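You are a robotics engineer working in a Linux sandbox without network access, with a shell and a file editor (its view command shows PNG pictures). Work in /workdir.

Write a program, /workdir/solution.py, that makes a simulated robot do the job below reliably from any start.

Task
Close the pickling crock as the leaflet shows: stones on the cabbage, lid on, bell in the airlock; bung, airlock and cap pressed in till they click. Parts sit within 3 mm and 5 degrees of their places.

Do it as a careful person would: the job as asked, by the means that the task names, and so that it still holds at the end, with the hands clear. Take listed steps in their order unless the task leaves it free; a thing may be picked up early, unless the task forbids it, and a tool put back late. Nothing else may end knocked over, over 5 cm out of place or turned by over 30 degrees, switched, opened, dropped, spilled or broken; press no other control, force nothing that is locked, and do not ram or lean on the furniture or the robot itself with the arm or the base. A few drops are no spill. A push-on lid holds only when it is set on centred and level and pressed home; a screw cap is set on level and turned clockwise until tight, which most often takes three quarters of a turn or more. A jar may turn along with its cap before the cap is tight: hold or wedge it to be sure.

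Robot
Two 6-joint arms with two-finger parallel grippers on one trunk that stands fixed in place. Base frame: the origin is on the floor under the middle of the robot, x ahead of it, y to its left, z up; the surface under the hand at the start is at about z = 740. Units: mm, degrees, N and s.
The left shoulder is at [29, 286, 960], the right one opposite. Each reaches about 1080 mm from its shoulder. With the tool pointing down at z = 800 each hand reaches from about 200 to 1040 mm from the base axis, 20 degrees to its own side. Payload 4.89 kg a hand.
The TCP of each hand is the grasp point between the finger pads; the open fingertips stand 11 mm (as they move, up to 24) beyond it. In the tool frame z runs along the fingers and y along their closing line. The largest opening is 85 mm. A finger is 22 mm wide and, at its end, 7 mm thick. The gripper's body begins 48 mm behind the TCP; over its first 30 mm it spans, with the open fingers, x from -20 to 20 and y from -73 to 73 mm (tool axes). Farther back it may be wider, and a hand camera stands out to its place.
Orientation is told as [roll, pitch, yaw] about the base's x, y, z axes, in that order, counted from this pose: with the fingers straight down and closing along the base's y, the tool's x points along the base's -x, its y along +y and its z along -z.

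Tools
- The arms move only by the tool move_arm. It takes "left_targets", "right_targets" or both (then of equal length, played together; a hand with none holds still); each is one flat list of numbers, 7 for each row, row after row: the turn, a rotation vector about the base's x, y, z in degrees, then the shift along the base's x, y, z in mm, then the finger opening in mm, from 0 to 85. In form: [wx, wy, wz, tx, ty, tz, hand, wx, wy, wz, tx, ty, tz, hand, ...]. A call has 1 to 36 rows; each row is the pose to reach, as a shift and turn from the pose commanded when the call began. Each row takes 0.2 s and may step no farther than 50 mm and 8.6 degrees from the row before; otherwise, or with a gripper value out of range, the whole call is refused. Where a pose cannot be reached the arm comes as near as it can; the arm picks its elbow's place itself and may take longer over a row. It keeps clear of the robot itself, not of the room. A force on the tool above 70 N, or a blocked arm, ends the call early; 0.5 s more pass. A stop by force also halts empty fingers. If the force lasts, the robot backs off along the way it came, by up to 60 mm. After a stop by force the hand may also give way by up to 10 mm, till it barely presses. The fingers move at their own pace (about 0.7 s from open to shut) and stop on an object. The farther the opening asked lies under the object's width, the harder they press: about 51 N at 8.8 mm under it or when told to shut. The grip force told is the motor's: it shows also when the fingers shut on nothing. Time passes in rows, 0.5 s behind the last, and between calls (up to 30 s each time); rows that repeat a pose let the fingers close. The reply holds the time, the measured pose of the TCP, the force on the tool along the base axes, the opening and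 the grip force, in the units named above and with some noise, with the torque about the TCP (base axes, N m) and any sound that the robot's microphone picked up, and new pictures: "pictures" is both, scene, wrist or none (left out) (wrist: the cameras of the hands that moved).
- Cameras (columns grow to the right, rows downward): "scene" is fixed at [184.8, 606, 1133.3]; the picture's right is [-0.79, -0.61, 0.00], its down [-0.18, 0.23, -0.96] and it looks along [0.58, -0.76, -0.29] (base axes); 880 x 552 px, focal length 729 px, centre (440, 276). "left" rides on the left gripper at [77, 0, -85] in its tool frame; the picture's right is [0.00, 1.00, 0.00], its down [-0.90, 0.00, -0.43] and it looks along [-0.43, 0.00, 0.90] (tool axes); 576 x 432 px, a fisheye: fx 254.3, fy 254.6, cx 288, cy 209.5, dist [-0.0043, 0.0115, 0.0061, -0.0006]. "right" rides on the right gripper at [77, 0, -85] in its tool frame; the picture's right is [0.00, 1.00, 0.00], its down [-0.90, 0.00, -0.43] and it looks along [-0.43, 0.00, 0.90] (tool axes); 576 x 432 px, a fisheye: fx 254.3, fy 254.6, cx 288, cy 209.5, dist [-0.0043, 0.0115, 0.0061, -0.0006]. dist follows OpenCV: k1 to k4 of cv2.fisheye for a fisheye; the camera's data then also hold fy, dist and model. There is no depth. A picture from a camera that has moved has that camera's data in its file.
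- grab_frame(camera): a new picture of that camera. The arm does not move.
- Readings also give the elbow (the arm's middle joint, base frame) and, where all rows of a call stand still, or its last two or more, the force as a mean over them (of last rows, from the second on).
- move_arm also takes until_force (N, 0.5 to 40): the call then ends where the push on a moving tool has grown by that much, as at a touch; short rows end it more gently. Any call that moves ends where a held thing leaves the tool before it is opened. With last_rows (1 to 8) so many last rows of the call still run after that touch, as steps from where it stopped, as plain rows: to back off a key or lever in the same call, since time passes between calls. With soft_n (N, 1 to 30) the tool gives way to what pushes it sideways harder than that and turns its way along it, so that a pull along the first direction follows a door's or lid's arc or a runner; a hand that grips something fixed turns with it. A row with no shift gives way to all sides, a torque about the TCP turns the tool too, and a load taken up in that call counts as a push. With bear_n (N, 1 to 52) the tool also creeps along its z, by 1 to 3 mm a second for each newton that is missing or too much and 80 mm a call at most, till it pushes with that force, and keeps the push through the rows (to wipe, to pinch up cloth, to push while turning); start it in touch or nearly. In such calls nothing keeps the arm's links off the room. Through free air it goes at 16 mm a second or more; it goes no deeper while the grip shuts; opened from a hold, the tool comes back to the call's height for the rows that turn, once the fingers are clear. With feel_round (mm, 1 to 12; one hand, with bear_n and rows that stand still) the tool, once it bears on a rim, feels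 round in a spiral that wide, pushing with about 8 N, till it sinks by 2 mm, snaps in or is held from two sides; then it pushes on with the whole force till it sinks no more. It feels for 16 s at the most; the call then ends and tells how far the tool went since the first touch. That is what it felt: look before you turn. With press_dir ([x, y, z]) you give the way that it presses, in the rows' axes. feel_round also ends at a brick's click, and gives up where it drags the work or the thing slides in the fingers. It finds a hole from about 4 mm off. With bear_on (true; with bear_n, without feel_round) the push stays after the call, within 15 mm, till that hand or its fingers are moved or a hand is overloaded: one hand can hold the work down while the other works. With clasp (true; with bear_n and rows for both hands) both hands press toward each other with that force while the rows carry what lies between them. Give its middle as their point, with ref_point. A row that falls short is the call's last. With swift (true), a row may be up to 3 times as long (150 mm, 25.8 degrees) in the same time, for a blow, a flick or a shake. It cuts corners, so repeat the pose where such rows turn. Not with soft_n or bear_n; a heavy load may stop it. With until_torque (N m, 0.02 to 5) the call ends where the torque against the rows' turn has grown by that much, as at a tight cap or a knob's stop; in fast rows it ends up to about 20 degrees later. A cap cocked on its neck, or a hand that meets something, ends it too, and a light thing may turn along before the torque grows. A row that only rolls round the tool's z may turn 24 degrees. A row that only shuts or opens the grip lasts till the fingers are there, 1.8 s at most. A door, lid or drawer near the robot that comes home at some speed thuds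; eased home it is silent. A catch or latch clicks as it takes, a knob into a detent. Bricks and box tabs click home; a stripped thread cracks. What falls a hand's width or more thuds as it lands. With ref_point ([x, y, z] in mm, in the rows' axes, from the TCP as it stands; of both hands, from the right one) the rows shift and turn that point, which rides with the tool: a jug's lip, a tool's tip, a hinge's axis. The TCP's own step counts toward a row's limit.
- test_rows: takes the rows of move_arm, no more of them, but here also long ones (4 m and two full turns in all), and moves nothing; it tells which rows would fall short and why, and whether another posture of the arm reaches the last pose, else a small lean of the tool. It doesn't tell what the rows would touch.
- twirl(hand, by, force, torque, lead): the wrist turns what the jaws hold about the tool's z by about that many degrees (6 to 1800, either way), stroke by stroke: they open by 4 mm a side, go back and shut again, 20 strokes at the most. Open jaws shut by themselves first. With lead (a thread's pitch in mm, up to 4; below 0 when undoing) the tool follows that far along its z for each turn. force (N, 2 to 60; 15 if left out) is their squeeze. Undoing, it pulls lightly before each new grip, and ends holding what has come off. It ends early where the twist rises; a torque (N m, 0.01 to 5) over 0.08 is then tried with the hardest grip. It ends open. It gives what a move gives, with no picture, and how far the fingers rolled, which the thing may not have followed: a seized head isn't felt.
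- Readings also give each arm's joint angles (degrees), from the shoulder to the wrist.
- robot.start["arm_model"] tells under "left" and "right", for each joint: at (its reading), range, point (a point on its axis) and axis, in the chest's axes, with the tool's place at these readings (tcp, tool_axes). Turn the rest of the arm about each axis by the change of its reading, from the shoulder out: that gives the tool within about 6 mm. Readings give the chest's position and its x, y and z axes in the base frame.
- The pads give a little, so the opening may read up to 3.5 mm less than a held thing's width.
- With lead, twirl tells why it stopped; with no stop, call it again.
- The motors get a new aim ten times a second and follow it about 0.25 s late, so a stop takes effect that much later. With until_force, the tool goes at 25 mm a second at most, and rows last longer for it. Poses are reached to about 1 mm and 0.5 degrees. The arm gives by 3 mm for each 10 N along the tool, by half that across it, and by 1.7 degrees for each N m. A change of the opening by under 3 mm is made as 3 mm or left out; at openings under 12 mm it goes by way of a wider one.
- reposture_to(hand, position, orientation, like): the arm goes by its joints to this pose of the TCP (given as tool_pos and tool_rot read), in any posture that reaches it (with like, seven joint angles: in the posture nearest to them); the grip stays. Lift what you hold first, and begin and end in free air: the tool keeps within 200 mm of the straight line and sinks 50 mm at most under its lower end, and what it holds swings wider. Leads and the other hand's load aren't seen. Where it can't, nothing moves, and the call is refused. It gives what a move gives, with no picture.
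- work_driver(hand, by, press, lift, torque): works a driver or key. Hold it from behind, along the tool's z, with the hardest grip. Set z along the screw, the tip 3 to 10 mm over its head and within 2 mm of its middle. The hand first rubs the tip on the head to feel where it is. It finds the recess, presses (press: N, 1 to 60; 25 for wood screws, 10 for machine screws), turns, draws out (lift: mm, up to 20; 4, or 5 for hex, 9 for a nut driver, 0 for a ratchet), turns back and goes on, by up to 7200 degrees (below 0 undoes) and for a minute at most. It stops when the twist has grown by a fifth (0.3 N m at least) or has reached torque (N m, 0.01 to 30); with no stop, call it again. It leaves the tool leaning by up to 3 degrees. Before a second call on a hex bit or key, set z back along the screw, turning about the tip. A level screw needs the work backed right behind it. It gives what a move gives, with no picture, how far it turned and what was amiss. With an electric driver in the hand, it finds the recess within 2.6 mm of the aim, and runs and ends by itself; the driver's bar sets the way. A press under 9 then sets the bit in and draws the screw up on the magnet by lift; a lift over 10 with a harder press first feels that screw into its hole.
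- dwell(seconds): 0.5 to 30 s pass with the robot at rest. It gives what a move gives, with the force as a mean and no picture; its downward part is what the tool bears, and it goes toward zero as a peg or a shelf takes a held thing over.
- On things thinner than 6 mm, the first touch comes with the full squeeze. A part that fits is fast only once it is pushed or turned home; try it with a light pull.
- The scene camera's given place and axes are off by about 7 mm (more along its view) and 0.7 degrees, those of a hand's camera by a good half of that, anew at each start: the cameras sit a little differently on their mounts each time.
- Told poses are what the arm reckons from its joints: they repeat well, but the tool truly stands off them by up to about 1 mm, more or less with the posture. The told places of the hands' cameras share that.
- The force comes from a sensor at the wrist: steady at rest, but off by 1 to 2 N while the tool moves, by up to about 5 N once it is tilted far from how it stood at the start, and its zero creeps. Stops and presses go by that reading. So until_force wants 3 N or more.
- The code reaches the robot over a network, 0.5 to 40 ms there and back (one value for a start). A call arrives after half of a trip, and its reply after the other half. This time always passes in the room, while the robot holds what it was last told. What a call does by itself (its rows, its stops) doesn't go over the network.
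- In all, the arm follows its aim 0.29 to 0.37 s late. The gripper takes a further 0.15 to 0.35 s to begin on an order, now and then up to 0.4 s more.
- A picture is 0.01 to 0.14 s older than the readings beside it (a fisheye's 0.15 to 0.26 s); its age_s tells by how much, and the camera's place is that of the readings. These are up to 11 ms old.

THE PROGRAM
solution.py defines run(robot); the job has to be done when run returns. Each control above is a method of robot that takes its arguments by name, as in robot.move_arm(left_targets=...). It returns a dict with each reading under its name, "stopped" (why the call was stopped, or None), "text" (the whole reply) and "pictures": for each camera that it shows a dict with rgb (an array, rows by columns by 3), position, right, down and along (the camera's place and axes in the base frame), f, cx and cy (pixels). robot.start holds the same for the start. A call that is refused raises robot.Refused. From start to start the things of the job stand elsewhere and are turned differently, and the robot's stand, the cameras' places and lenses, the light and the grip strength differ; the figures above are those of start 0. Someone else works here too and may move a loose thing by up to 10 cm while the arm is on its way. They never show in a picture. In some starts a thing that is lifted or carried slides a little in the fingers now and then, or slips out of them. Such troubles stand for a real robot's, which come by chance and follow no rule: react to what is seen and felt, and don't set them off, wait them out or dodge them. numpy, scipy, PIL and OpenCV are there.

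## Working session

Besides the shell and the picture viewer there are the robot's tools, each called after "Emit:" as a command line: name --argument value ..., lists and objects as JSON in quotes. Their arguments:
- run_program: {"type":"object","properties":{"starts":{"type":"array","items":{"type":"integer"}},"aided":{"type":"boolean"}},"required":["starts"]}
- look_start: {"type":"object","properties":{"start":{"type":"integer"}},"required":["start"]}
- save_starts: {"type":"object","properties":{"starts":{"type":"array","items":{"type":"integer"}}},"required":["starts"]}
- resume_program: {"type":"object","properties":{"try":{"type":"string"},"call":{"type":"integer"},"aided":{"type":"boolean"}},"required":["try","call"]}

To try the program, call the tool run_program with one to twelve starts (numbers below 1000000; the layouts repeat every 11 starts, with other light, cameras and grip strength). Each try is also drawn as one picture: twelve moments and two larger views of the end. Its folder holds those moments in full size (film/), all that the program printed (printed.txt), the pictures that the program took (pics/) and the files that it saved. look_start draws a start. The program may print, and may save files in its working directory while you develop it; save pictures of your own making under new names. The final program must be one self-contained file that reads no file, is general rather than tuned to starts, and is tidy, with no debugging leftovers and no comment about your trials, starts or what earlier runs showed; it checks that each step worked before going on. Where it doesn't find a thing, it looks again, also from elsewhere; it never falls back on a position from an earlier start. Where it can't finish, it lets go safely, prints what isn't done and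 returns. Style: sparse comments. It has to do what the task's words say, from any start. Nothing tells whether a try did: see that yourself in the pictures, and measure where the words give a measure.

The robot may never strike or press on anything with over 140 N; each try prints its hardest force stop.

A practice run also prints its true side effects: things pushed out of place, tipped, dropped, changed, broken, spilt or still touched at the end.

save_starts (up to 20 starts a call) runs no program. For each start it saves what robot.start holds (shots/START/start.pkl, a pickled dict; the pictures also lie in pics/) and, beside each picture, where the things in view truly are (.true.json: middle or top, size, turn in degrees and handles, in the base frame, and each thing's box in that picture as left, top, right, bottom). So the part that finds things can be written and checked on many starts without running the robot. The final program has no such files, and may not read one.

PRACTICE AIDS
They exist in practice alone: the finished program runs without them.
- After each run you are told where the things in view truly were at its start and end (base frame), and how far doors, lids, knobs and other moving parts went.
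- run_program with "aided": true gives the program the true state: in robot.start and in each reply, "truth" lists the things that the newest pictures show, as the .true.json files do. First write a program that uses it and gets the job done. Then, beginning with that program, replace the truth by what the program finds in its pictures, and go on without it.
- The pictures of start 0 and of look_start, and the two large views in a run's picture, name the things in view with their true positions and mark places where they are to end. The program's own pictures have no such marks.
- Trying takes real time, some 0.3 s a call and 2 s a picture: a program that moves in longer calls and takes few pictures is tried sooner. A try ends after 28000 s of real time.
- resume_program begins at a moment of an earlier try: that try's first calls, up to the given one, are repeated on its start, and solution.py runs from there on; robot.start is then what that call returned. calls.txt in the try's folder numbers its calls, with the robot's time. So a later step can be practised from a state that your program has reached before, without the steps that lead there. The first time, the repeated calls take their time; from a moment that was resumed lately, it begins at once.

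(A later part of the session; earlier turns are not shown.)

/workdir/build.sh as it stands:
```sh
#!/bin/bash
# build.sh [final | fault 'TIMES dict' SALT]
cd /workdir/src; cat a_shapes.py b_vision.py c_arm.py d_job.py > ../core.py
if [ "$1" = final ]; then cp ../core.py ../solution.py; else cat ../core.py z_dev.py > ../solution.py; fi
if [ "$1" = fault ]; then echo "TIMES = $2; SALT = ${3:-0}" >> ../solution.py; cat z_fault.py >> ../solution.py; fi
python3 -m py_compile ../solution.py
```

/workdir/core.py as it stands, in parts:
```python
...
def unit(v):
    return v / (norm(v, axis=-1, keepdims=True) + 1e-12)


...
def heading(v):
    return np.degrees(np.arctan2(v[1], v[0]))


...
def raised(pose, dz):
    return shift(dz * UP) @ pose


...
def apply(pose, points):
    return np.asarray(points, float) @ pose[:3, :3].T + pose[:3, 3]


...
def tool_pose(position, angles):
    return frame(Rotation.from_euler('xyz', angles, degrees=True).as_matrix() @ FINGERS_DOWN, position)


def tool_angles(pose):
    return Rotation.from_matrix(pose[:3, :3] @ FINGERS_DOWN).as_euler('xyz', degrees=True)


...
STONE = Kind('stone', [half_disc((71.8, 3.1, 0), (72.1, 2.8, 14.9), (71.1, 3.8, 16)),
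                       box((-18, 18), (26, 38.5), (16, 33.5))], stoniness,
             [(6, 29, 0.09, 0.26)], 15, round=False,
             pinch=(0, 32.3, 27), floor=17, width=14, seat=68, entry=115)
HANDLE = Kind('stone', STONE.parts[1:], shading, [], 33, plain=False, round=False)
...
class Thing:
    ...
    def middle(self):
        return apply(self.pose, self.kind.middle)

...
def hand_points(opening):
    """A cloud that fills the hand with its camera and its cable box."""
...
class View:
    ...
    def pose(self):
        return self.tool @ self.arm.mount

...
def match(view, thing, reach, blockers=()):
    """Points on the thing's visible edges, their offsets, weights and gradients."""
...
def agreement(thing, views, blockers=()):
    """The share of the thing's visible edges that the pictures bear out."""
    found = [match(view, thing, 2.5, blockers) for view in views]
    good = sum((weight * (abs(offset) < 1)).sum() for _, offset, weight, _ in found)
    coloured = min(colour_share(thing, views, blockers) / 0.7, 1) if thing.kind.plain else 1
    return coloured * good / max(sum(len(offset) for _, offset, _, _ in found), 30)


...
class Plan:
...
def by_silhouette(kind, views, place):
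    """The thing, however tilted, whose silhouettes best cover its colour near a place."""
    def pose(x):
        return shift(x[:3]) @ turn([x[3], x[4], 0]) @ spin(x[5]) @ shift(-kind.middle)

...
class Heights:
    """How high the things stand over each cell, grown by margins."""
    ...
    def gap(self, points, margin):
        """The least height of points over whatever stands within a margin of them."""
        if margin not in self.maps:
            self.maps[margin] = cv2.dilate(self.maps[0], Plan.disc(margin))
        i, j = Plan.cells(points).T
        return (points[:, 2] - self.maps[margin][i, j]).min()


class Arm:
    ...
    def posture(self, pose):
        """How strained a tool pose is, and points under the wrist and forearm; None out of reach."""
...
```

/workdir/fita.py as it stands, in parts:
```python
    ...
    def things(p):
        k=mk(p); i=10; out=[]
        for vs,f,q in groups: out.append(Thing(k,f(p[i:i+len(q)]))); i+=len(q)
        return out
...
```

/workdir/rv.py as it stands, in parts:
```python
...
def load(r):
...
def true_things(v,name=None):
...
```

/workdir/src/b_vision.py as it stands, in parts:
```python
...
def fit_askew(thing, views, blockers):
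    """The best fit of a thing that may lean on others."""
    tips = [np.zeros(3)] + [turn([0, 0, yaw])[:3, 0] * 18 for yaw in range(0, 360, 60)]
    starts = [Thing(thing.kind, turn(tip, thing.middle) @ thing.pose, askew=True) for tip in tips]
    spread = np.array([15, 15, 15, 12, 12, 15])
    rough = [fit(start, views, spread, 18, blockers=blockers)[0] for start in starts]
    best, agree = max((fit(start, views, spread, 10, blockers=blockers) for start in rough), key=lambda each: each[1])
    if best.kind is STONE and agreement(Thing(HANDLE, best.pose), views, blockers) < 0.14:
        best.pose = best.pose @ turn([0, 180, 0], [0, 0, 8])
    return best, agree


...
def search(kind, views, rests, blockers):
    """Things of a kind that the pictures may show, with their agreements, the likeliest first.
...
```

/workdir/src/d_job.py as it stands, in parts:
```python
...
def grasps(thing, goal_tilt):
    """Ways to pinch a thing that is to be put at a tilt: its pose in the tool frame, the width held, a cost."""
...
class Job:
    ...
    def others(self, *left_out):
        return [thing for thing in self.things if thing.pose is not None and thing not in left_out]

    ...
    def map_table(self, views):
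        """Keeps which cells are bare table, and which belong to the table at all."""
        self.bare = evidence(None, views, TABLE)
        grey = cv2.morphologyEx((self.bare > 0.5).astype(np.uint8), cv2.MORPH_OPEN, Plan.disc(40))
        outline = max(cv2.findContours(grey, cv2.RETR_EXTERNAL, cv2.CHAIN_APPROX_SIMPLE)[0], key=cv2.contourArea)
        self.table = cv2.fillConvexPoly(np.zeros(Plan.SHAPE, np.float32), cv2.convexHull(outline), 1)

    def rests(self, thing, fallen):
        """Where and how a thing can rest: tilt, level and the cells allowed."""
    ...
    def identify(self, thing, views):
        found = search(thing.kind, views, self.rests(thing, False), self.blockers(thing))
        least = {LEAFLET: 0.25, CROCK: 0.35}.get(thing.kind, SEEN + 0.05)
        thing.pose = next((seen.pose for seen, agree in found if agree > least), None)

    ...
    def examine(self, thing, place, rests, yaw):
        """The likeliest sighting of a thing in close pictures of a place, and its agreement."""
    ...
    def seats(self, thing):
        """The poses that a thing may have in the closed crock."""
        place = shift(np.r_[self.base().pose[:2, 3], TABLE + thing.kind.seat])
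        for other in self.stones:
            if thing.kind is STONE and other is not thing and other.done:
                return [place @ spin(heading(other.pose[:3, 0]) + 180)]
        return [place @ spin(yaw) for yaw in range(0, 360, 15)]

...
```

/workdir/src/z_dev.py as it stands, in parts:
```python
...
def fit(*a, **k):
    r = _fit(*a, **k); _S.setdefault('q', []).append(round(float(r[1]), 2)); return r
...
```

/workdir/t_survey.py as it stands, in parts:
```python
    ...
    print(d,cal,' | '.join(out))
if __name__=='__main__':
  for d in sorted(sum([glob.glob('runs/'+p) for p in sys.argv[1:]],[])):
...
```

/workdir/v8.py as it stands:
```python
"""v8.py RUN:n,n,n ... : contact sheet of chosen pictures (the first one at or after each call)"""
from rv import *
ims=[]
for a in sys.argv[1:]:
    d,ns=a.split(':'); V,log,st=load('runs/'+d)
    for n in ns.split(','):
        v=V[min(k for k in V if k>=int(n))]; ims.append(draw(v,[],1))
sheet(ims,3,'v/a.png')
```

Emit:
run_program --starts '[29,30,31,32,33,34]' --aided true

```text
start 29: the program ran to its end; ended at 552 s after 257 calls; force stops 0; side effects: none; picture: runs/018_start29/film.png
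truly, at the start (base frame, mm): pickling crock middle [840.0, -97.0, 797.0], turned 86.0 degrees; pickling stone middle [898.0, 94.0, 757.0], turned 162.0 degrees; pickling stone middle [704.0, 121.0, 757.0], turned -104.0 degrees; oak lid middle [837.0, -298.0, 759.0], turned -89.0 degrees; float bell middle [707.0, -431.0, 766.0], turned 62.0 degrees; bored bung middle [639.0, -17.0, 752.0], turned 155.0 degrees; airlock middle [805.0, 399.0, 758.0], turned 163.0 degrees; airlock cap middle [778.0, -558.0, 746.0], turned 1.0 degrees; airlock holder middle [788.0, 285.0, 754.0], turned -114.0 degrees
truly, at the end (base frame, mm): pickling crock middle [840.0, -97.0, 797.0], turned 86.0 degrees; oak lid middle [840.0, -97.0, 866.0], turned -50.0 degrees; float bell middle [707.0, -431.0, 766.0], turned 62.0 degrees; bored bung middle [840.0, -97.0, 884.0], turned 174.0 degrees; airlock middle [1020.0, -2.0, 758.0], turned -176.0 degrees; airlock cap middle [778.0, -558.0, 746.0], turned 1.0 degrees
Trying again: the right arm let the held thing go.
Trying again: the left arm let the held thing go.
Trying again: the right arm let the held thing go.
156 307.9    !!  ['heard: thud']
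Trying again: the right arm let the held thing go.
Trying again: the left arm let the held thing go.
Trying again: the airlock had to be pushed clear.
Trying again: the airlock had to be pushed clear.
Stopped: there is no way to take the airlock as it lies.
Not done: airlock, bell, cap.

start 30: the program ran to its end; ended at 562 s after 316 calls; force stops 0; side effects: none; picture: runs/018_start30/film.png
truly, at the start (base frame, mm): pickling crock middle [856.0, -311.0, 797.0], turned 0.0 degrees; pickling stone middle [664.0, 122.0, 757.0], turned 116.0 degrees; pickling stone middle [868.0, -50.0, 757.0], turned 102.0 degrees; oak lid middle [551.0, -290.0, 759.0], turned 161.0 degrees; float bell middle [778.0, 66.0, 766.0], turned 56.0 degrees; bored bung middle [589.0, -133.0, 752.0], turned 26.0 degrees; airlock middle [646.0, 285.0, 758.0], turned 124.0 degrees; airlock cap middle [880.0, -466.0, 746.0], turned 116.0 degrees; airlock holder middle [790.0, 300.0, 754.0], turned -90.0 degrees
truly, at the end (base frame, mm): pickling crock middle [856.0, -311.0, 797.0], turned 0.0 degrees; oak lid middle [855.0, -311.0, 866.0], turned 160.0 degrees; float bell middle [855.0, -311.0, 926.0], turned 26.0 degrees; bored bung middle [855.0, -311.0, 884.0], turned 117.0 degrees; airlock middle [855.0, -311.0, 916.0], turned 112.0 degrees; airlock cap middle [855.0, -311.0, 956.0], turned -52.0 degrees
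Trying again: the right arm let the held thing go.
Trying again: the right arm let the held thing go.
103 180.1    !!  ['heard: thud']
Trying again: the right arm let the held thing go.
Trying again: the right arm let the held thing go.
Trying again: the left arm let the held thing go.
Trying again: the right arm let the held thing go.
285 513.7    !!  ['heard: thud']
Trying again: the right arm let the held thing go.
The crock is closed.

start 31: the program ran to its end; ended at 734 s after 395 calls; force stops 0; side effects: none; picture: runs/018_start31/film.png
truly, at the start (base frame, mm): pickling crock middle [792.0, -235.0, 797.0], turned -90.0 degrees; pickling stone middle [586.0, -145.0, 757.0], turned 163.0 degrees; pickling stone middle [965.0, 115.0, 757.0], turned -60.0 degrees; oak lid middle [783.0, -436.0, 759.0], turned -89.0 degrees; float bell middle [891.0, -593.0, 766.0], turned -4.0 degrees; bored bung middle [639.0, -246.0, 752.0], turned -14.0 degrees; airlock middle [774.0, 21.0, 758.0], turned 74.0 degrees; airlock cap middle [761.0, -720.0, 746.0], turned 174.0 degrees; airlock holder middle [790.0, 150.0, 754.0], turned -90.0 degrees
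truly, at the end (base frame, mm): pickling crock middle [793.0, -235.0, 797.0], turned -90.0 degrees; oak lid middle [792.0, -235.0, 866.0], turned -81.0 degrees; float bell middle [791.0, -236.0, 926.0], turned -80.0 degrees
Trying again: the left arm let the held thing go.
Trying again: the stone is not where it was.
Trying again: the right arm let the held thing go.
119 224.8    !!  ['heard: thud']
Trying again: the right arm let the held thing go.
Trying again: the right arm let the held thing go.
Trying again: the left arm let the held thing go.
205 372.0    !! stopped in row 11 (left hand): the held thing left the tool; the commanded pose is now the measured one []
Trying again: the left arm stopped in row 11 (left hand): the held thing left the tool; the commanded pose is now the measured one.
Trying again: the right arm let the held thing go.
Trying again: the bell had to be pushed clear.
313 585.9    !! stopped in row 6 (right hand): the held thing left the tool; the commanded pose is now the measured one []
Trying again: the right arm stopped in row 6 (right hand): the held thing left the tool; the commanded pose is now the measured one.
Trying again: the right arm let the held thing go.
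The crock is closed.

start 32: the program ran to its end; ended at 701 s after 299 calls; force stops 0; side effects: none; picture: runs/018_start32/film.png
truly, at the start (base frame, mm): pickling crock middle [822.0, -129.0, 797.0], turned -75.0 degrees; pickling stone middle [617.0, 87.0, 757.0], turned -98.0 degrees; pickling stone middle [758.0, 95.0, 757.0], turned -131.0 degrees; oak lid middle [895.0, -362.0, 759.0], turned 99.0 degrees; float bell middle [904.0, -527.0, 766.0], turned -11.0 degrees; bored bung middle [641.0, -101.0, 752.0], turned -60.0 degrees; airlock middle [886.0, 52.0, 758.0], turned 56.0 degrees; airlock cap middle [637.0, -395.0, 746.0], turned 173.0 degrees
truly, at the end (base frame, mm): pickling crock middle [822.0, -129.0, 797.0], turned -75.0 degrees; pickling stone middle [617.0, 87.0, 757.0], turned -98.0 degrees; pickling stone middle [788.0, 106.0, 761.0], turned -102.0 degrees; oak lid middle [895.0, -362.0, 759.0], turned 99.0 degrees; float bell middle [904.0, -527.0, 766.0], turned -11.0 degrees; bored bung middle [641.0, -101.0, 752.0], turned -60.0 degrees; airlock middle [886.0, 52.0, 758.0], turned 56.0 degrees; airlock cap middle [637.0, -395.0, 746.0], turned 173.0 degrees
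Trying again: the right arm let the held thing go.
Trying again: the stone had to be pushed clear.
Trying again: the stone had to be pushed clear.
Trying again: the fingers missed the stone.
Trying again: the fingers missed the stone.
Trying again: the fingers missed the stone.
Trying again: the stone had to be pushed clear.
Trying again: the stone is not where it was.
Trying again: the fingers missed the stone.
Trying again: the fingers missed the stone.
Trying again: the fingers missed the stone.
Trying again: the stone had to be pushed clear.
Trying again: the fingers missed the stone.
Trying again: the fingers missed the stone.
Stopped: there is no way to take the stone as it lies.
Not done: stone, stone, lid, bung, airlock, bell, cap.

start 33: the program ran to its end; ended at 622 s after 339 calls; force stops 0; side effects: none; picture: runs/018_start33/film.png
truly, at the start (base frame, mm): pickling crock middle [823.0, -172.0, 797.0], turned -71.0 degrees; pickling stone middle [585.0, -150.0, 757.0], turned 52.0 degrees; pickling stone middle [811.0, 64.0, 757.0], turned 116.0 degrees; oak lid middle [799.0, -405.0, 759.0], turned -88.0 degrees; float bell middle [833.0, -558.0, 766.0], turned 20.0 degrees; bored bung middle [729.0, -610.0, 752.0], turned -159.0 degrees; airlock middle [695.0, 271.0, 758.0], turned 84.0 degrees; airlock cap middle [584.0, -426.0, 746.0], turned -94.0 degrees; airlock holder middle [790.0, 200.0, 754.0], turned -90.0 degrees
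truly, at the end (base frame, mm): pickling crock middle [823.0, -172.0, 797.0], turned -71.0 degrees; oak lid middle [822.0, -173.0, 866.0], turned -57.0 degrees; float bell middle [821.0, -173.0, 926.0], turned 48.0 degrees; bored bung middle [822.0, -173.0, 884.0], turned -129.0 degrees; airlock middle [822.0, -173.0, 916.0], turned -96.0 degrees; airlock cap middle [822.0, -173.0, 956.0], turned -73.0 degrees
Trying again: the left arm let the held thing go.
Trying again: the right arm let the held thing go.
Trying again: the stone is not where it was.
128 238.3    !! stopped in row 6 (right hand): the held thing left the tool; the commanded pose is now the measured one []
Trying again: the right arm let the held thing go.
Trying again: the right arm let the held thing go.
Trying again: the left arm let the held thing go.
Trying again: the airlock had to be pushed clear.
Trying again: the right arm let the held thing go.
Trying again: the right arm let the held thing go.
The crock is closed.

start 34: the program ran to its end; ended at 532 s after 256 calls; force stops 0; side effects: none; picture: runs/018_start34/film.png
truly, at the start (base frame, mm): pickling crock middle [545.0, -83.0, 797.0], turned -55.0 degrees; pickling stone middle [649.0, 189.0, 757.0], turned 100.0 degrees; pickling stone middle [863.0, -26.0, 757.0], turned 167.0 degrees; oak lid middle [804.0, -285.0, 759.0], turned 175.0 degrees; float bell middle [892.0, -118.0, 766.0], turned 81.0 degrees; bored bung middle [667.0, -320.0, 752.0], turned 177.0 degrees; airlock middle [878.0, 315.0, 758.0], turned 97.0 degrees; airlock cap middle [952.0, -449.0, 746.0], turned -131.0 degrees; airlock holder middle [790.0, 300.0, 754.0], turned -90.0 degrees
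truly, at the end (base frame, mm): pickling crock middle [545.0, -83.0, 797.0], turned -55.0 degrees; oak lid middle [545.0, -83.0, 866.0], turned -166.0 degrees; float bell middle [892.0, -118.0, 766.0], turned 81.0 degrees; bored bung middle [545.0, -83.0, 884.0], turned -46.0 degrees; airlock middle [1068.0, 138.0, 758.0], turned -72.0 degrees; airlock cap middle [952.0, -449.0, 746.0], turned -131.0 degrees
Trying again: the right arm let the held thing go.
 73 138.3    !! stopped in row 5 (right hand): the held thing left the tool; the commanded pose is now the measured one []
Trying again: the right arm let the held thing go.
Trying again: the stone is not where it was.
Trying again: the right arm let the held thing go.
Trying again: the right arm let the held thing go.
Trying again: the bung did not stay where it was put.
Trying again: the left arm let the held thing go.
Trying again: the airlock had to be pushed clear.
Stopped: there is no way to take the airlock as it lies.
Not done: airlock, bell, cap.
```

```bash
cd /workdir; ./lg 018_start29 "INJECTED airlock" 5 14; echo; ./lg 018_start34 "INJECTED airlock" 5 12; echo; ./lg 018_start32 "INJECTED stone" 5 32
```

```text
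188 360.7 inspect True off [ 0.1 -0.1 0. ]
188 360.7 plan airlock pick [0.0, 55.0, 70.0] left final cost 1.3 open 58 place [833.0, -93.0, 939.0] [-0.0, -35.0, -30.0]
191 368.7 r airlock [805.4, 399.6, 758.1] t90.0 err [0.4, 0.6, 0.1] T90 q[0.78]
194 372.7 r airlock [805.3, 399.8, 758.1] t90.0 err [0.3, 0.8, 0.1] T90 q[0.89]
195 374.4 pick w35.2 f45 F[0.3 0.8 0. ]
197 379.4 INJECTED airlock row 7 [808. 219. 812.]
Trying again: the left arm let the held thing go.
202 389.9 r lid [840.3, -97.7, 866.0] t0.0 err [0.3, -0.7, 0.0] T0 q[1.0]
202 389.9 seen_in_seat False airlock [807.8, 219.0, 811.6] t56.0 err [-189.2, 111.0, 53.6] T90 q[0.25]
209 403.4 examine at [808. 219.]: airlock [997.9, 107.8, 758.1] t90.0 err [0.9, -0.2, 0.1] T90 q0.44 (6.4s)
215 420.5 examine at [998. 108.]: airlock [997.3, 107.8, 758.1] t90.0 err [0.3, -0.2, 0.1] T90 q0.92 (4.4s)
215 420.5 plan NO PLAN (3.7s)
Trying again: the airlock had to be pushed clear.
224 453.8 r lid [840.2, -97.3, 866.0] t0.0 err [0.2, -0.3, 0.0] T0 q[1.0]
224 453.8 seen_in_seat False airlock [997.3, 107.8, 758.1] t90.0 err [-17.7, 22.8, 0.1] T90 q[0.29]
231 467.8 examine at [997. 108.]: airlock [1015.4, 84.7, 758.1] t90.0 err [0.4, -0.3, 0.1] T90 q0.85 (4.5s)
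231 467.8 plan NO PLAN (3.5s)
Trying again: the airlock had to be pushed clear.
240 501.4 r lid [839.9, -97.2, 866.0] t0.0 err [-0.1, -0.2, 0.0] T0 q[1.0]
240 501.4 seen_in_seat False airlock [1015.4, 84.7, 758.1] t90.0 err [-4.6, 86.7, 0.1] T90 q[0.26]

211 408.3 inspect True off [ 0.3 -0.2 0. ]
211 408.3 plan airlock pick [-0.0, 55.0, 93.0] left final cost 5.2 open 48 place [538.0, -78.0, 939.0] [0.0, -35.0, -30.0]
213 414.3 r airlock [878.1, 315.4, 758.1] t90.0 err [0.1, 0.4, 0.1] T90 q[0.71]
216 418.6 r airlock [878.1, 315.5, 758.1] t90.0 err [0.1, 0.5, 0.1] T90 q[0.94]
217 420.6 pick w36.0 f48 F[-0.4 0.5 0.8]
219 425.7 INJECTED airlock row 8 [740. 172. 811.]
Trying again: the left arm let the held thing go.
224 435.9 r lid [544.9, -82.6, 866.0] t0.0 err [-0.1, 0.4, 0.0] T0 q[1.0]
224 435.9 seen_in_seat False airlock [740.3, 171.8, 811.3] t56.9 err [-258.7, 55.8, 53.3] T90 q[0.29]
231 449.2 examine at [740. 172.]: airlock [1001.9, 115.8, 758.1] t90.0 err [2.9, -0.2, 0.1] T90 q0.34 (6.8s)
237 466.8 examine at [1002. 116.]: airlock [999.4, 116.2, 758.1] t90.0 err [0.4, 0.2, 0.1] T90 q0.75 (6.9s)
237 466.8 plan NO PLAN (3.7s)
Trying again: the airlock had to be pushed clear.
246 504.0 r lid [545.2, -82.6, 866.0] t0.0 err [0.2, 0.4, 0.0] T0 q[1.0]
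246 504.0 seen_in_seat False airlock [999.4, 116.2, 758.1] t90.0 err [-68.6, -21.8, 0.1] T91 q[0.3]
253 517.5 examine at [999. 116.]: airlock [1069.1, 138.9, 758.1] t90.0 err [1.1, 0.9, 0.1] T91 q0.92 (4.3s)
253 517.5 plan NO PLAN (3.3s)
Stopped: there is no way to take the airlock as it lies.

31 51.6 identify cap [637.8, -395.1, 746.0] t0.0 err [0.8, -0.1, 0.0] T0 q0.99
31 51.6 plan stone pick [0.0, -0.0, 45.0] right final cost 0.0 open 36 place [829.0, -159.0, 851.0] [0.0, 0.0, 15.0]
34 64.7 r stone [758.3, 96.1, 756.7] t0.0 err [0.3, 1.1, -0.3] T0 dyaw 0.7 q[0.95]
37 67.8 r stone [758.5, 95.6, 756.7] t0.0 err [0.5, 0.6, -0.3] T0 dyaw -0.2 q[0.98]
38 69.6 pick w14.0 f50 F[-1.3 -0.1 -0.5]
40 74.2 INJECTED stone row 7 [ 813. -101. 889.]
Trying again: the right arm let the held thing go.
44 79.5 r crock [821.7, -128.0, 797.0] t0.0 err [-0.3, 1.0, 0.0] T0 q[1.0]
50 88.2 examine at [ 813. -101.]: stone [713.6, 57.6, 755.1] t151.8 err [-0.4, 0.6, -0.9] T152 dyaw 0.6 q0.49 ASKEW (5.8s)
57 107.0 examine at [714. 58.]: stone [714.0, 57.2, 756.2] t153.4 err [-0.0, 0.2, 0.2] T152 dyaw 0.4 q0.94 ASKEW (5.6s)
57 107.0 plan NO PLAN
Trying again: the stone had to be pushed clear.
66 138.9 r crock [821.8, -128.2, 797.0] t0.0 err [-0.2, 0.8, 0.0] T0 q[0.99]
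73 152.2 examine at [714. 57.]: stone [748.4, 134.9, 756.6] t151.6 err [0.4, -0.1, 0.6] T152 dyaw -0.8 q0.83 ASKEW (5.6s)
79 168.2 examine at [748. 135.]: stone [747.9, 134.5, 755.5] t153.6 err [-0.1, -0.5, -0.5] T152 dyaw 0.1 q0.92 ASKEW (6.0s)
79 168.2 plan NO PLAN
Trying again: the stone had to be pushed clear.
88 201.8 r crock [822.3, -128.0, 797.0] t0.0 err [0.3, 1.0, 0.0] T0 q[0.99]
95 214.9 examine at [748. 135.]: stone [785.8, 69.0, 775.0] t38.2 err [10.8, -5.0, 14.0] T142 dyaw -179.8 q0.84 ASKEW (5.7s)
95 214.9 plan stone pick [0.0, 6.0, -25.0] left final cost 5.4 open 60 place [790.0, -109.0, 852.0] [-0.0, -32.0, -30.0]
97 223.5 r stone [786.0, 69.5, 776.1] t38.8 err [11.0, -4.5, 15.1] T142 dyaw -179.9 q[0.86]
99 225.9 r stone [786.2, 70.0, 776.7] t39.1 err [11.2, -4.0, 15.7] T142 dyaw 179.5 q[0.82]
Trying again: the fingers missed the stone.
105 238.4 r crock [822.0, -128.3, 797.0] t0.0 err [-0.0, 0.7, 0.0] T0 q[1.0]
112 251.9 examine at [786. 70.]: stone [785.9, 69.2, 774.8] t38.0 err [10.9, -4.8, 13.8] T142 dyaw 180.0 q0.94 ASKEW (5.9s)
112 251.9 plan stone pick [-0.0, 6.0, -25.0] left final cost 11.4 open 60 place [790.0, -110.0, 852.0] [-0.0, -32.0, -30.0]
114 262.1 r stone [785.9, 69.8, 775.9] t39.0 err [10.9, -4.2, 14.9] T142 dyaw 179.9 q[0.86]
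116 264.5 r stone [785.9, 69.3, 776.1] t39.1 err [10.9, -4.7, 15.1] T142 dyaw -179.8 q[0.81]
Trying again: the fingers missed the stone.
122 277.0 r crock [822.0, -128.3, 797.0] t0.0 err [0.0, 0.7, 0.0] T0 q[0.99]
129 290.4 examine at [786. 69.]: stone [786.1, 69.0, 774.6] t37.9 err [11.1, -5.0, 13.6] T142 dyaw 179.8 q0.91 ASKEW (6.3s)
129 290.4 plan stone pick [-0.0, 6.0, -25.0] left final cost 17.4 open 60 place [790.0, -110.0, 852.0] [-0.0, -32.0, -30.0] (1.5s)
131 301.1 r stone [786.0, 69.7, 775.9] t38.7 err [11.0, -4.3, 14.9] T142 dyaw 179.9 q[0.86]
133 303.3 r stone [786.0, 69.9, 776.2] t39.1 err [11.0, -4.1, 15.2] T142 dyaw 179.6 q[0.82]
Trying again: the fingers missed the stone.
139 316.2 r crock [822.0, -128.1, 797.0] t0.0 err [0.0, 0.9, 0.0] T0 q[1.0]
146 329.6 examine at [786. 70.]: stone [785.9, 69.0, 774.7] t38.1 err [10.9, -5.0, 13.7] T142 dyaw 180.0 q0.92 ASKEW (6.2s)
146 329.6 plan stone pick [-0.0, 6.0, -25.0] left final cost 23.4 open 60 place [790.0, -109.0, 852.0] [-0.0, -32.0, -30.0] (1.6s)
```

```bash
cd /workdir && python3 v8.py 018_start29:211,213,215 018_start34:233,235,237 018_start32:52,108,110 && grep -h "identify leaflet" runs/018_start29/log.txt runs/018_start34/log.txt | cut -c1-120
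```

```text
 14  19.1 identify leaflet [1100.5, -25.7, 872.0] t0.0 q0.35 
 31  52.7 identify leaflet [1104.4, -27.0, 872.0] t0.0 q0.66 
 14  19.4 identify leaflet [1056.2, -130.3, 872.0] t0.0 q0.49 
 31  53.5 identify leaflet [1049.4, -129.1, 872.0] t0.0 q0.63 
```

View /workdir/v/a.png

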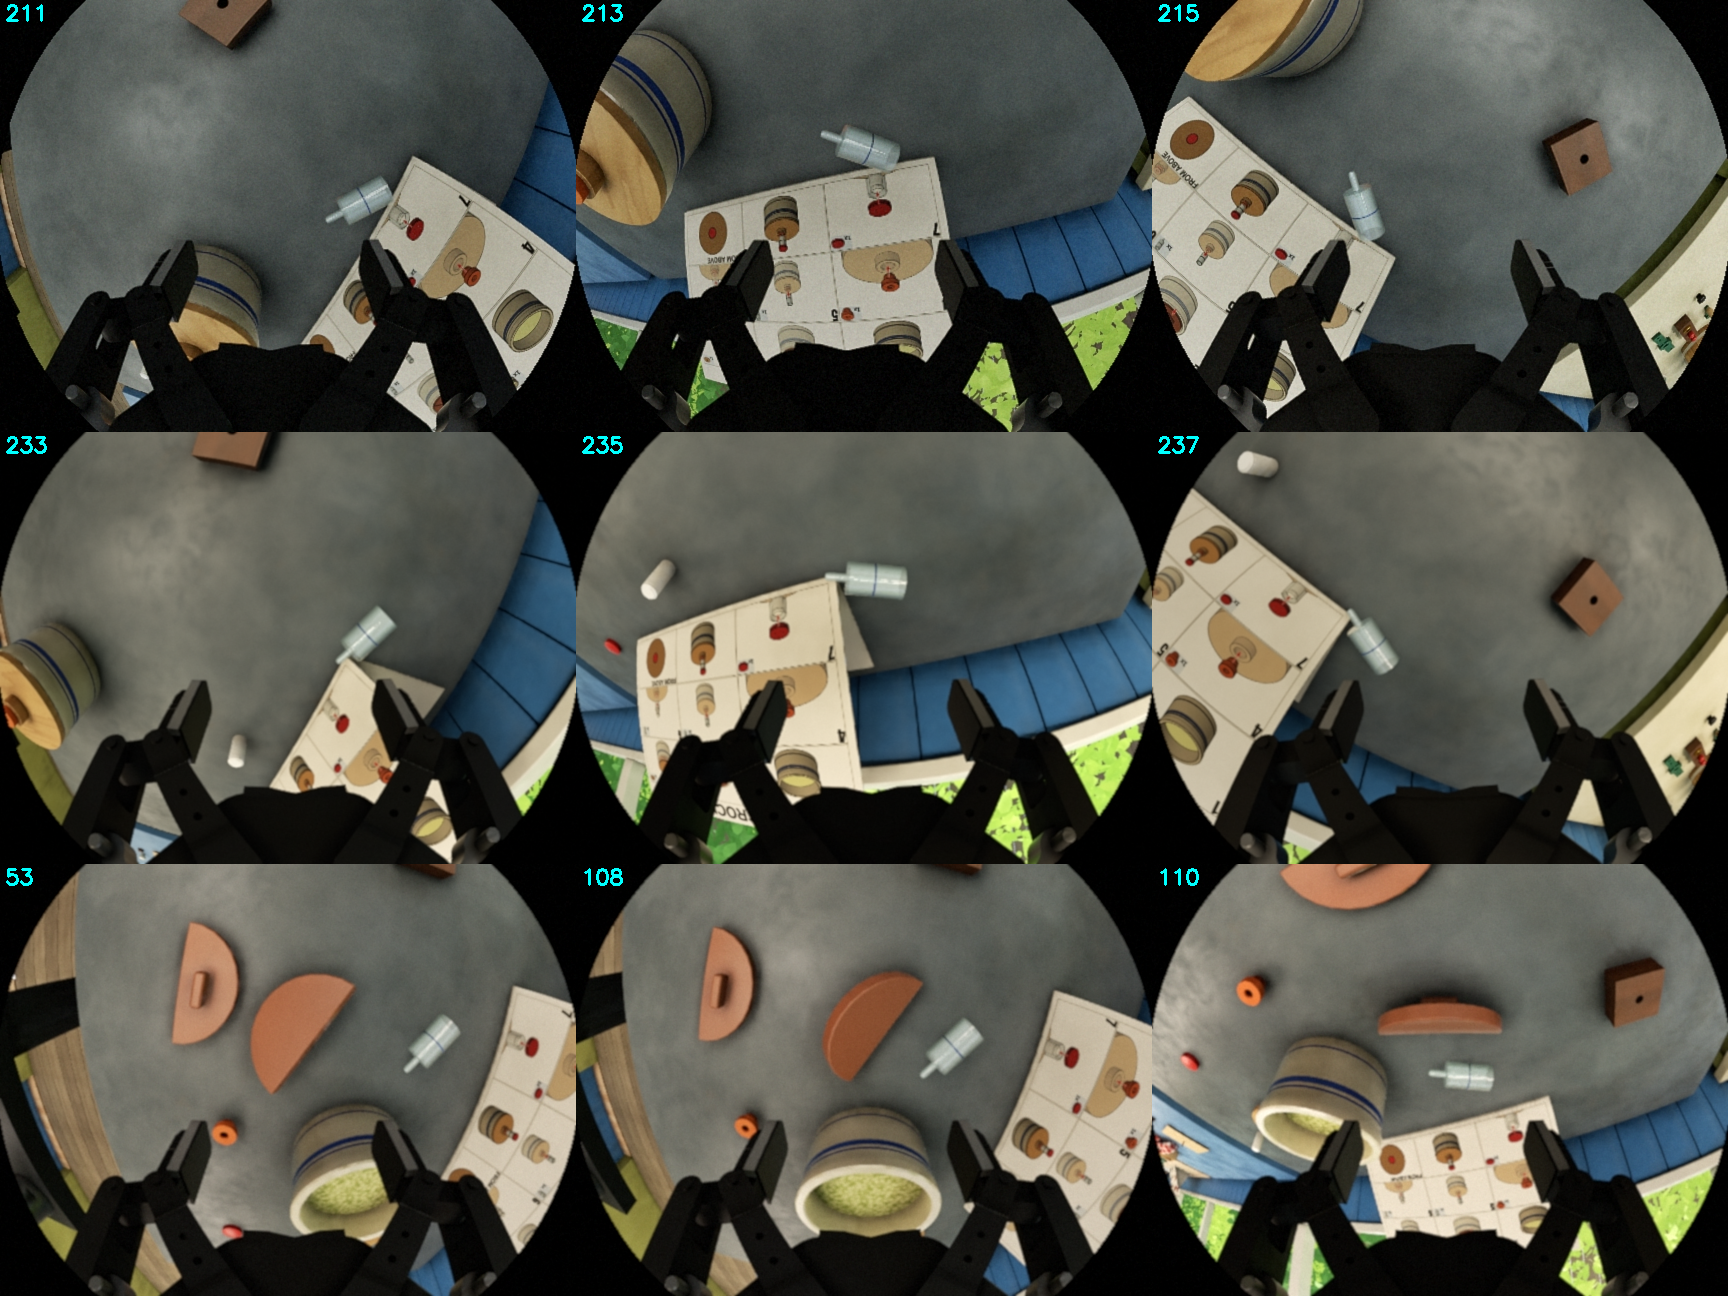

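```bash
cd /workdir && cat > t_han.py <<'E'
from rv import *
for d in sorted(glob.glob('runs/017*')+glob.glob('runs/018*')):
    V,log,st=load(d); seen=set()
    for l in open(d+'/log.txt'):
        m=re.match(r' *(\d+) +[\d.]+ examine at \[ *(\S+) +(\S+)\]: stone \[(.*?)\].* T(\d+)',l)
        if m:
            place=np.array(eval(m[4])); key=tuple((place[:2]//15).tolist())
            if key in seen: continue
            seen.add(key)
            views=[V[i] for i in sorted(V) if i<=int(m[1])][-3:]; bl=[t for v in views for t in true_things(v,'crock')][:1]
            s=by_silhouette(STONE,views,place); f,q=fit(s,views,[15,15,15,12,12,15],10,blockers=bl)
            print(d[5:],m[1],'T'+m[5],'t%.0f q%.2f'%(f.tilt,q),' '.join('%.2f:%.2f'%(f.pose[:3,2]@unit(v.eye-f.middle),agreement(Thing(HANDLE,f.pose),[v],bl)) for v in views))
E
python3 t_han.py
```

```text
017_start23 49 T152 t28 q0.96 0.76:0.00 0.42:0.10 0.70:0.00
017_start24 50 T0 t0 q0.86 0.99:0.56 0.80:0.85 0.93:0.61
017_start24 82 T0 t13 q0.96 0.95:0.63 0.70:0.15 0.84:0.49
017_start25 49 T0 t3 q0.94 1.00:0.62 0.89:0.89 0.97:0.62
017_start25 78 T0 t3 q0.90 0.98:0.67 0.81:0.42 0.93:0.36
017_start26 49 T0 t11 q0.73 0.79:0.58 0.55:0.22 0.63:0.21
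017_start26 91 T0 t14 q0.85 0.83:0.58 0.50:0.14 0.82:0.70
017_start27 50 T0 t18 q0.72 0.88:0.38 0.48:0.36 0.85:0.50
017_start27 76 T0 t2 q0.95 0.87:0.66 0.72:0.95 0.96:0.77
017_start27 101 T0 t27 q0.26 0.96:0.20 0.57:0.20 0.77:0.06
017_start28 49 T0 t7 q0.79 0.87:0.26 0.68:0.37 0.74:0.30
017_start28 83 T0 t1 q0.96 0.91:0.72 0.75:0.89 0.98:0.52
017_start28 102 T0 t1 q0.91 0.99:0.51 0.83:0.73 0.97:0.59
018_start29 51 T0 t1 q0.99 0.99:0.44 0.87:0.84 0.98:0.50
018_start29 87 T0 t9 q0.13 0.93:0.50 0.63:0.44 0.82:0.60
018_start30 50 T0 t1 q0.91 0.99:0.63 0.79:0.70 0.94:0.36
018_start30 81 T0 t0 q0.86 0.99:0.25 0.77:0.71 0.92:0.66
018_start31 50 T0 t7 q0.82 0.88:0.65 0.78:0.27 0.85:0.32
018_start31 63 T0 t3 q0.79 0.84:0.39 0.67:0.57 0.78:0.28
018_start31 97 T0 t15 q0.87 0.96:0.41 0.71:0.25 0.87:0.54
018_start32 50 T152 t75 q0.32 0.50:0.23 0.35:0.16 0.66:0.20
018_start32 73 T152 t30 q0.80 0.91:0.00 0.95:0.00 0.82:0.00
018_start32 95 T142 t38 q0.84 0.47:0.22 0.05:0.05 0.51:0.25
018_start32 162 T142 t38 q0.95 0.74:0.00 0.30:0.11 0.76:0.00
018_start32 242 T142 t38 q0.85 0.61:0.03 0.11:0.02 0.50:0.26
018_start32 262 T142 t38 q0.84 0.63:0.29 0.18:0.26 0.67:0.31
018_start32 296 T142 t38 q0.92 0.69:0.00 0.22:0.05 0.65:0.30
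018_start33 50 T0 t13 q0.90 0.80:0.25 0.50:0.36 0.69:0.44
018_start33 89 T0 t2 q0.85 0.99:0.09 0.86:0.34 0.98:0.89
018_start33 100 T0 t2 q0.83 0.89:0.70 0.63:0.66 0.85:0.40
018_start34 50 T0 t1 q0.89 0.94:0.75 0.73:0.85 0.95:0.70
018_start34 85 T0 t13 q0.95 0.95:0.66 0.64:0.47 0.86:0.67
018_start34 98 T0 t2 q0.82 0.90:0.63 0.86:0.69 0.99:0.52
```

```bash
cd /workdir && cat > state.py <<'E'
"""job state at the plan calls of a recorded run, rebuilt from its log"""
from rv import *
def state(d,n):
    d='runs/'+d; V,log,st=load(d)
    class R: start=st
    job=Job(R); views=[V[k] for k in sorted(V)[:6]]; job.map_table(views)
    for th in job.things: job.identify(th,views)
    txt=[l for l in open(d+'/log.txt') if l[:3].strip().isdigit() and int(l[:3])<=n]
    for th in job.steps[:sum('inspect True' in l for l in txt)]: th.pose=job.seats(th)[0]; th.done=True
    th=next(t for t in job.steps if not t.done)
    vs=[V[k] for k in sorted(V) if k<=n][-3:]; it=iter(vs); job.look_at=lambda *a: next(it)
    m=re.search(r'examine at \[ *(\S+) +(\S+)\]',[l for l in txt if 'examine' in l][-1])
    seen,q=job.examine(th,np.array([float(m[1]),float(m[2]),760]),job.rests(th,True),0); th.pose,th.askew=seen.pose,seen.askew
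    return job,th
if __name__=='__main__':
  import io,contextlib
  for d,n in [('018_start29',215),('018_start29',231),('018_start34',237),('018_start34',253),('017_start25',266),('018_start32',57),('018_start32',112),('017_start23',55)]:
    with contextlib.redirect_stdout(io.StringIO()): job,th=state(d,n)
    pickle.dump(([(t.kind.name,t.pose,t.done,t.askew) for t in job.things],job.table,job.bare,job.things.index(th)),open('v/state_%s_%d.pkl'%(d,n),'wb'))
    print(d,n,th.kind.name,th.middle.round(),round(th.tilt),round(heading(th.pose[:3,2])))
E
sed -i 's/agreement(Thing(HANDLE, best.pose), views, blockers) < 0.14/agreement(Thing(HANDLE, best.pose), views, blockers) < 0.25/' src/b_vision.py; ./build.sh; python3 state.py
cat > st2.py <<'E'
from rv import *
def cached(d,n):
    T,table,bare,i=pickle.load(open('v/state_%s_%d.pkl'%(d,n),'rb'))
    class R: start=pickle.load(open('runs/'+d+'/rec.pkl','rb'))[0]
    job=Job(R); job.table,job.bare=table,bare
    for t,(_,p,dn,a) in zip(job.things,T): t.pose,t.done,t.askew=p,dn,a
    return job,job.things[i]
if __name__=='__main__':
  for d,n in [('018_start29',215),('018_start34',237)]:
    job,th=cached(d,n); H=Heights(job.others(th))
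    for hold,w,c in grasps(th,90):
        tool=th.pose@inv(hold); a=job.arms[0]
        print(tool_angles(tool).round(),tool[:3,3].round(),bool(a.posture(tool)),bool(a.posture(raised(tool,50))),round(H.gap(apply(tool,hand_points(w+7)),0),1),end=' | ' if c==0 else '\n')
E
python3 st2.py
```

```text
018_start29 215 airlock [997. 108. 758.] 90 47
018_start29 231 airlock [1015.   85.  758.] 90 65
018_start34 237 airlock [999. 116. 758.] 90 64
018_start34 253 airlock [1069.  139.  758.] 90 18
017_start25 266 bell [ 762. -192.  752.] 90 32
018_start32 57 stone [714.  57. 756.] 153 -29
018_start32 112 stone [776.  74. 761.] 142 155
017_start23 55 stone [ 704. -111.  756.] 152 -108
[ 0. 55. 47.] [1013.  124.  766.] False False -140.6 | [ 0. 55. 47.] [1013.  124.  771.] False False -135.1
[-0. 48. 47.] [1012.  123.  767.] False False -125.5 | [-0. 48. 47.] [1012.  124.  773.] False False -119.5
[-0. 40. 47.] [1011.  122.  768.] False False -97.8 | [-0. 40. 47.] [1011.  123.  774.] False False -92.3
[ 0. 30. 47.] [1010.  121.  770.] False False -64.4 | [ 0. 30. 47.] [1009.  121.  775.] False False -59.4
[-0. 15. 47.] [1008.  119.  771.] False False -29.6 | [-0. 15. 47.] [1007.  119.  774.] False False -26.1
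[-0.  0. 47.] [1005.  116.  771.] False False -23.0 | [-0.  0. 47.] [1005.  116.  772.] False False -22.0
[  0. -15.  47.] [1003.  114.  771.] False False 5.0 | [  0. -15.  47.] [1003.  114.  774.] False False 8.5
[ -0. -30.  47.] [1001.  112.  770.] False False 4.9 | [ -0. -30.  47.] [1000.  111.  775.] False False 9.9
[  0. -38.  47.] [1000.  110.  768.] False False 4.0 | [  0. -38.  47.] [1000.  111.  774.] False False 10.0
[  -0.   55. -133.] [998. 108. 766.] False False -48.4 | [  -0.   55. -133.] [998. 108. 771.] False False -42.9
[   0.   48. -133.] [999. 109. 767.] False False -16.8 | [   0.   48. -133.] [998. 109. 773.] False False -10.8
[  -0.   40. -133.] [1000.  110.  768.] False False 4.2 | [  -0.   40. -133.] [999. 110. 774.] False False 9.7
[  -0.   30. -133.] [1001.  112.  770.] False False 4.9 | [  -0.   30. -133.] [1000.  111.  775.] False False 9.9
[  -0.   15. -133.] [1003.  114.  771.] False False 5.0 | [  -0.   15. -133.] [1003.  114.  774.] False False 8.5
[  -0.   -0. -133.] [1005.  116.  771.] False False -23.0 | [  -0.   -0. -133.] [1005.  116.  772.] False False -22.0
[  -0.  -15. -133.] [1008.  119.  771.] False False -43.6 | [  -0.  -15. -133.] [1007.  119.  774.] False False -40.1
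[  -0.  -30. -133.] [1010.  121.  770.] False False -85.9 | [  -0.  -30. -133.] [1009.  121.  775.] False False -80.9
[  -0.  -38. -133.] [1011.  122.  768.] False False -81.9 | [  -0.  -38. -133.] [1011.  122.  774.] False False -75.9
[ 0. 55. 64.] [1009.  137.  766.] False False 4.1 | [ 0. 55. 64.] [1009.  137.  771.] False False 9.6
[ 0. 48. 64.] [1009.  135.  767.] False False 4.0 | [ 0. 48. 64.] [1009.  136.  773.] False False 10.0
[ 0. 40. 64.] [1008.  134.  768.] False False 4.2 | [ 0. 40. 64.] [1008.  135.  774.] False False 9.7
[-0. 30. 64.] [1007.  133.  770.] False False 4.9 | [-0. 30. 64.] [1007.  132.  775.] False False 9.9
[ 0. 15. 64.] [1006.  130.  771.] False False 6.6 | [ 0. 15. 64.] [1006.  129.  774.] False False 10.1
[ 0.  0. 64.] [1004.  127.  771.] False False -67.0 | [ 0.  0. 64.] [1004.  127.  772.] False False -66.0
[  0. -15.  64.] [1003.  124.  771.] False False -90.5 | [  0. -15.  64.] [1003.  124.  774.] False False -87.0
[  0. -30.  64.] [1002.  121.  770.] False False -97.7 | [  0. -30.  64.] [1001.  120.  775.] False False -92.7
[ -0. -38.  64.] [1001.  119.  768.] False False -102.3 | [ -0. -38.  64.] [1001.  120.  774.] False False -96.3
[  -0.   55. -116.] [1000.  117.  766.] False False -105.9 | [  -0.   55. -116.] [1000.  117.  771.] False False -100.4
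[   0.   48. -116.] [1000.  118.  767.] False False -107.8 | [   0.   48. -116.] [1000.  118.  773.] False False -96.4
[   0.   40. -116.] [1001.  119.  768.] False False -103.2 | [   0.   40. -116.] [1001.  119.  774.] False False -97.7
[   0.   30. -116.] [1002.  121.  770.] False False -97.7 | [   0.   30. -116.] [1001.  120.  775.] False False -92.7
[  -0.   15. -116.] [1003.  124.  771.] False False -90.5 | [  -0.   15. -116.] [1003.  124.  774.] False False -87.0
[   0.   -0. -116.] [1004.  127.  771.] False False -67.0 | [   0.   -0. -116.] [1004.  127.  772.] False False -66.0
[   0.  -15. -116.] [1006.  130.  771.] False False 6.6 | [   0.  -15. -116.] [1006.  129.  774.] False False 10.1
[   0.  -30. -116.] [1007.  133.  770.] False False 4.9 | [   0.  -30. -116.] [1007.  132.  775.] False False 9.9
[   0.  -38. -116.] [1008.  134.  768.] False False 4.0 | [   0.  -38. -116.] [1008.  134.  774.] False False 10.0
```

```bash
cd /workdir && cat > t8.py <<'E'
from st2 import *
job,th=cached('018_start34',237); a=job.arms[0]
print(a.base,a.length,a.offset,a.wrist,a.stem)
for yaw,pitch in ((0,0),(0,-15),(0,-30),(64,-30),(64,-15),(-116,30),(-116,55),(90,0),(-90,0)):
    r=[x for x in range(700,1300,5) if a.posture(tool_pose([x,120,770],[0,pitch,yaw]))]
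    print(yaw,pitch,max(r,default=None))
for roll in (15,25,35,-15,-25):
    r=[x for x in range(700,1300,5) if a.posture(tool_pose([x,120,770],[roll,0,64]))]
    print('roll',roll,max(r,default=None))
E
python3 t8.py
```

```text
[ 60.  419.9 960.2] 816.9939598648255 -133.94683 100.0001099999999 242.10032
0 0 925
0 -15 985
0 -30 1035
64 -30 935
64 -15 930
-116 30 935
-116 55 925
90 0 925
-90 0 925
roll 15 855
roll 25 805
roll 35 755
roll -15 990
roll -25 1025
```

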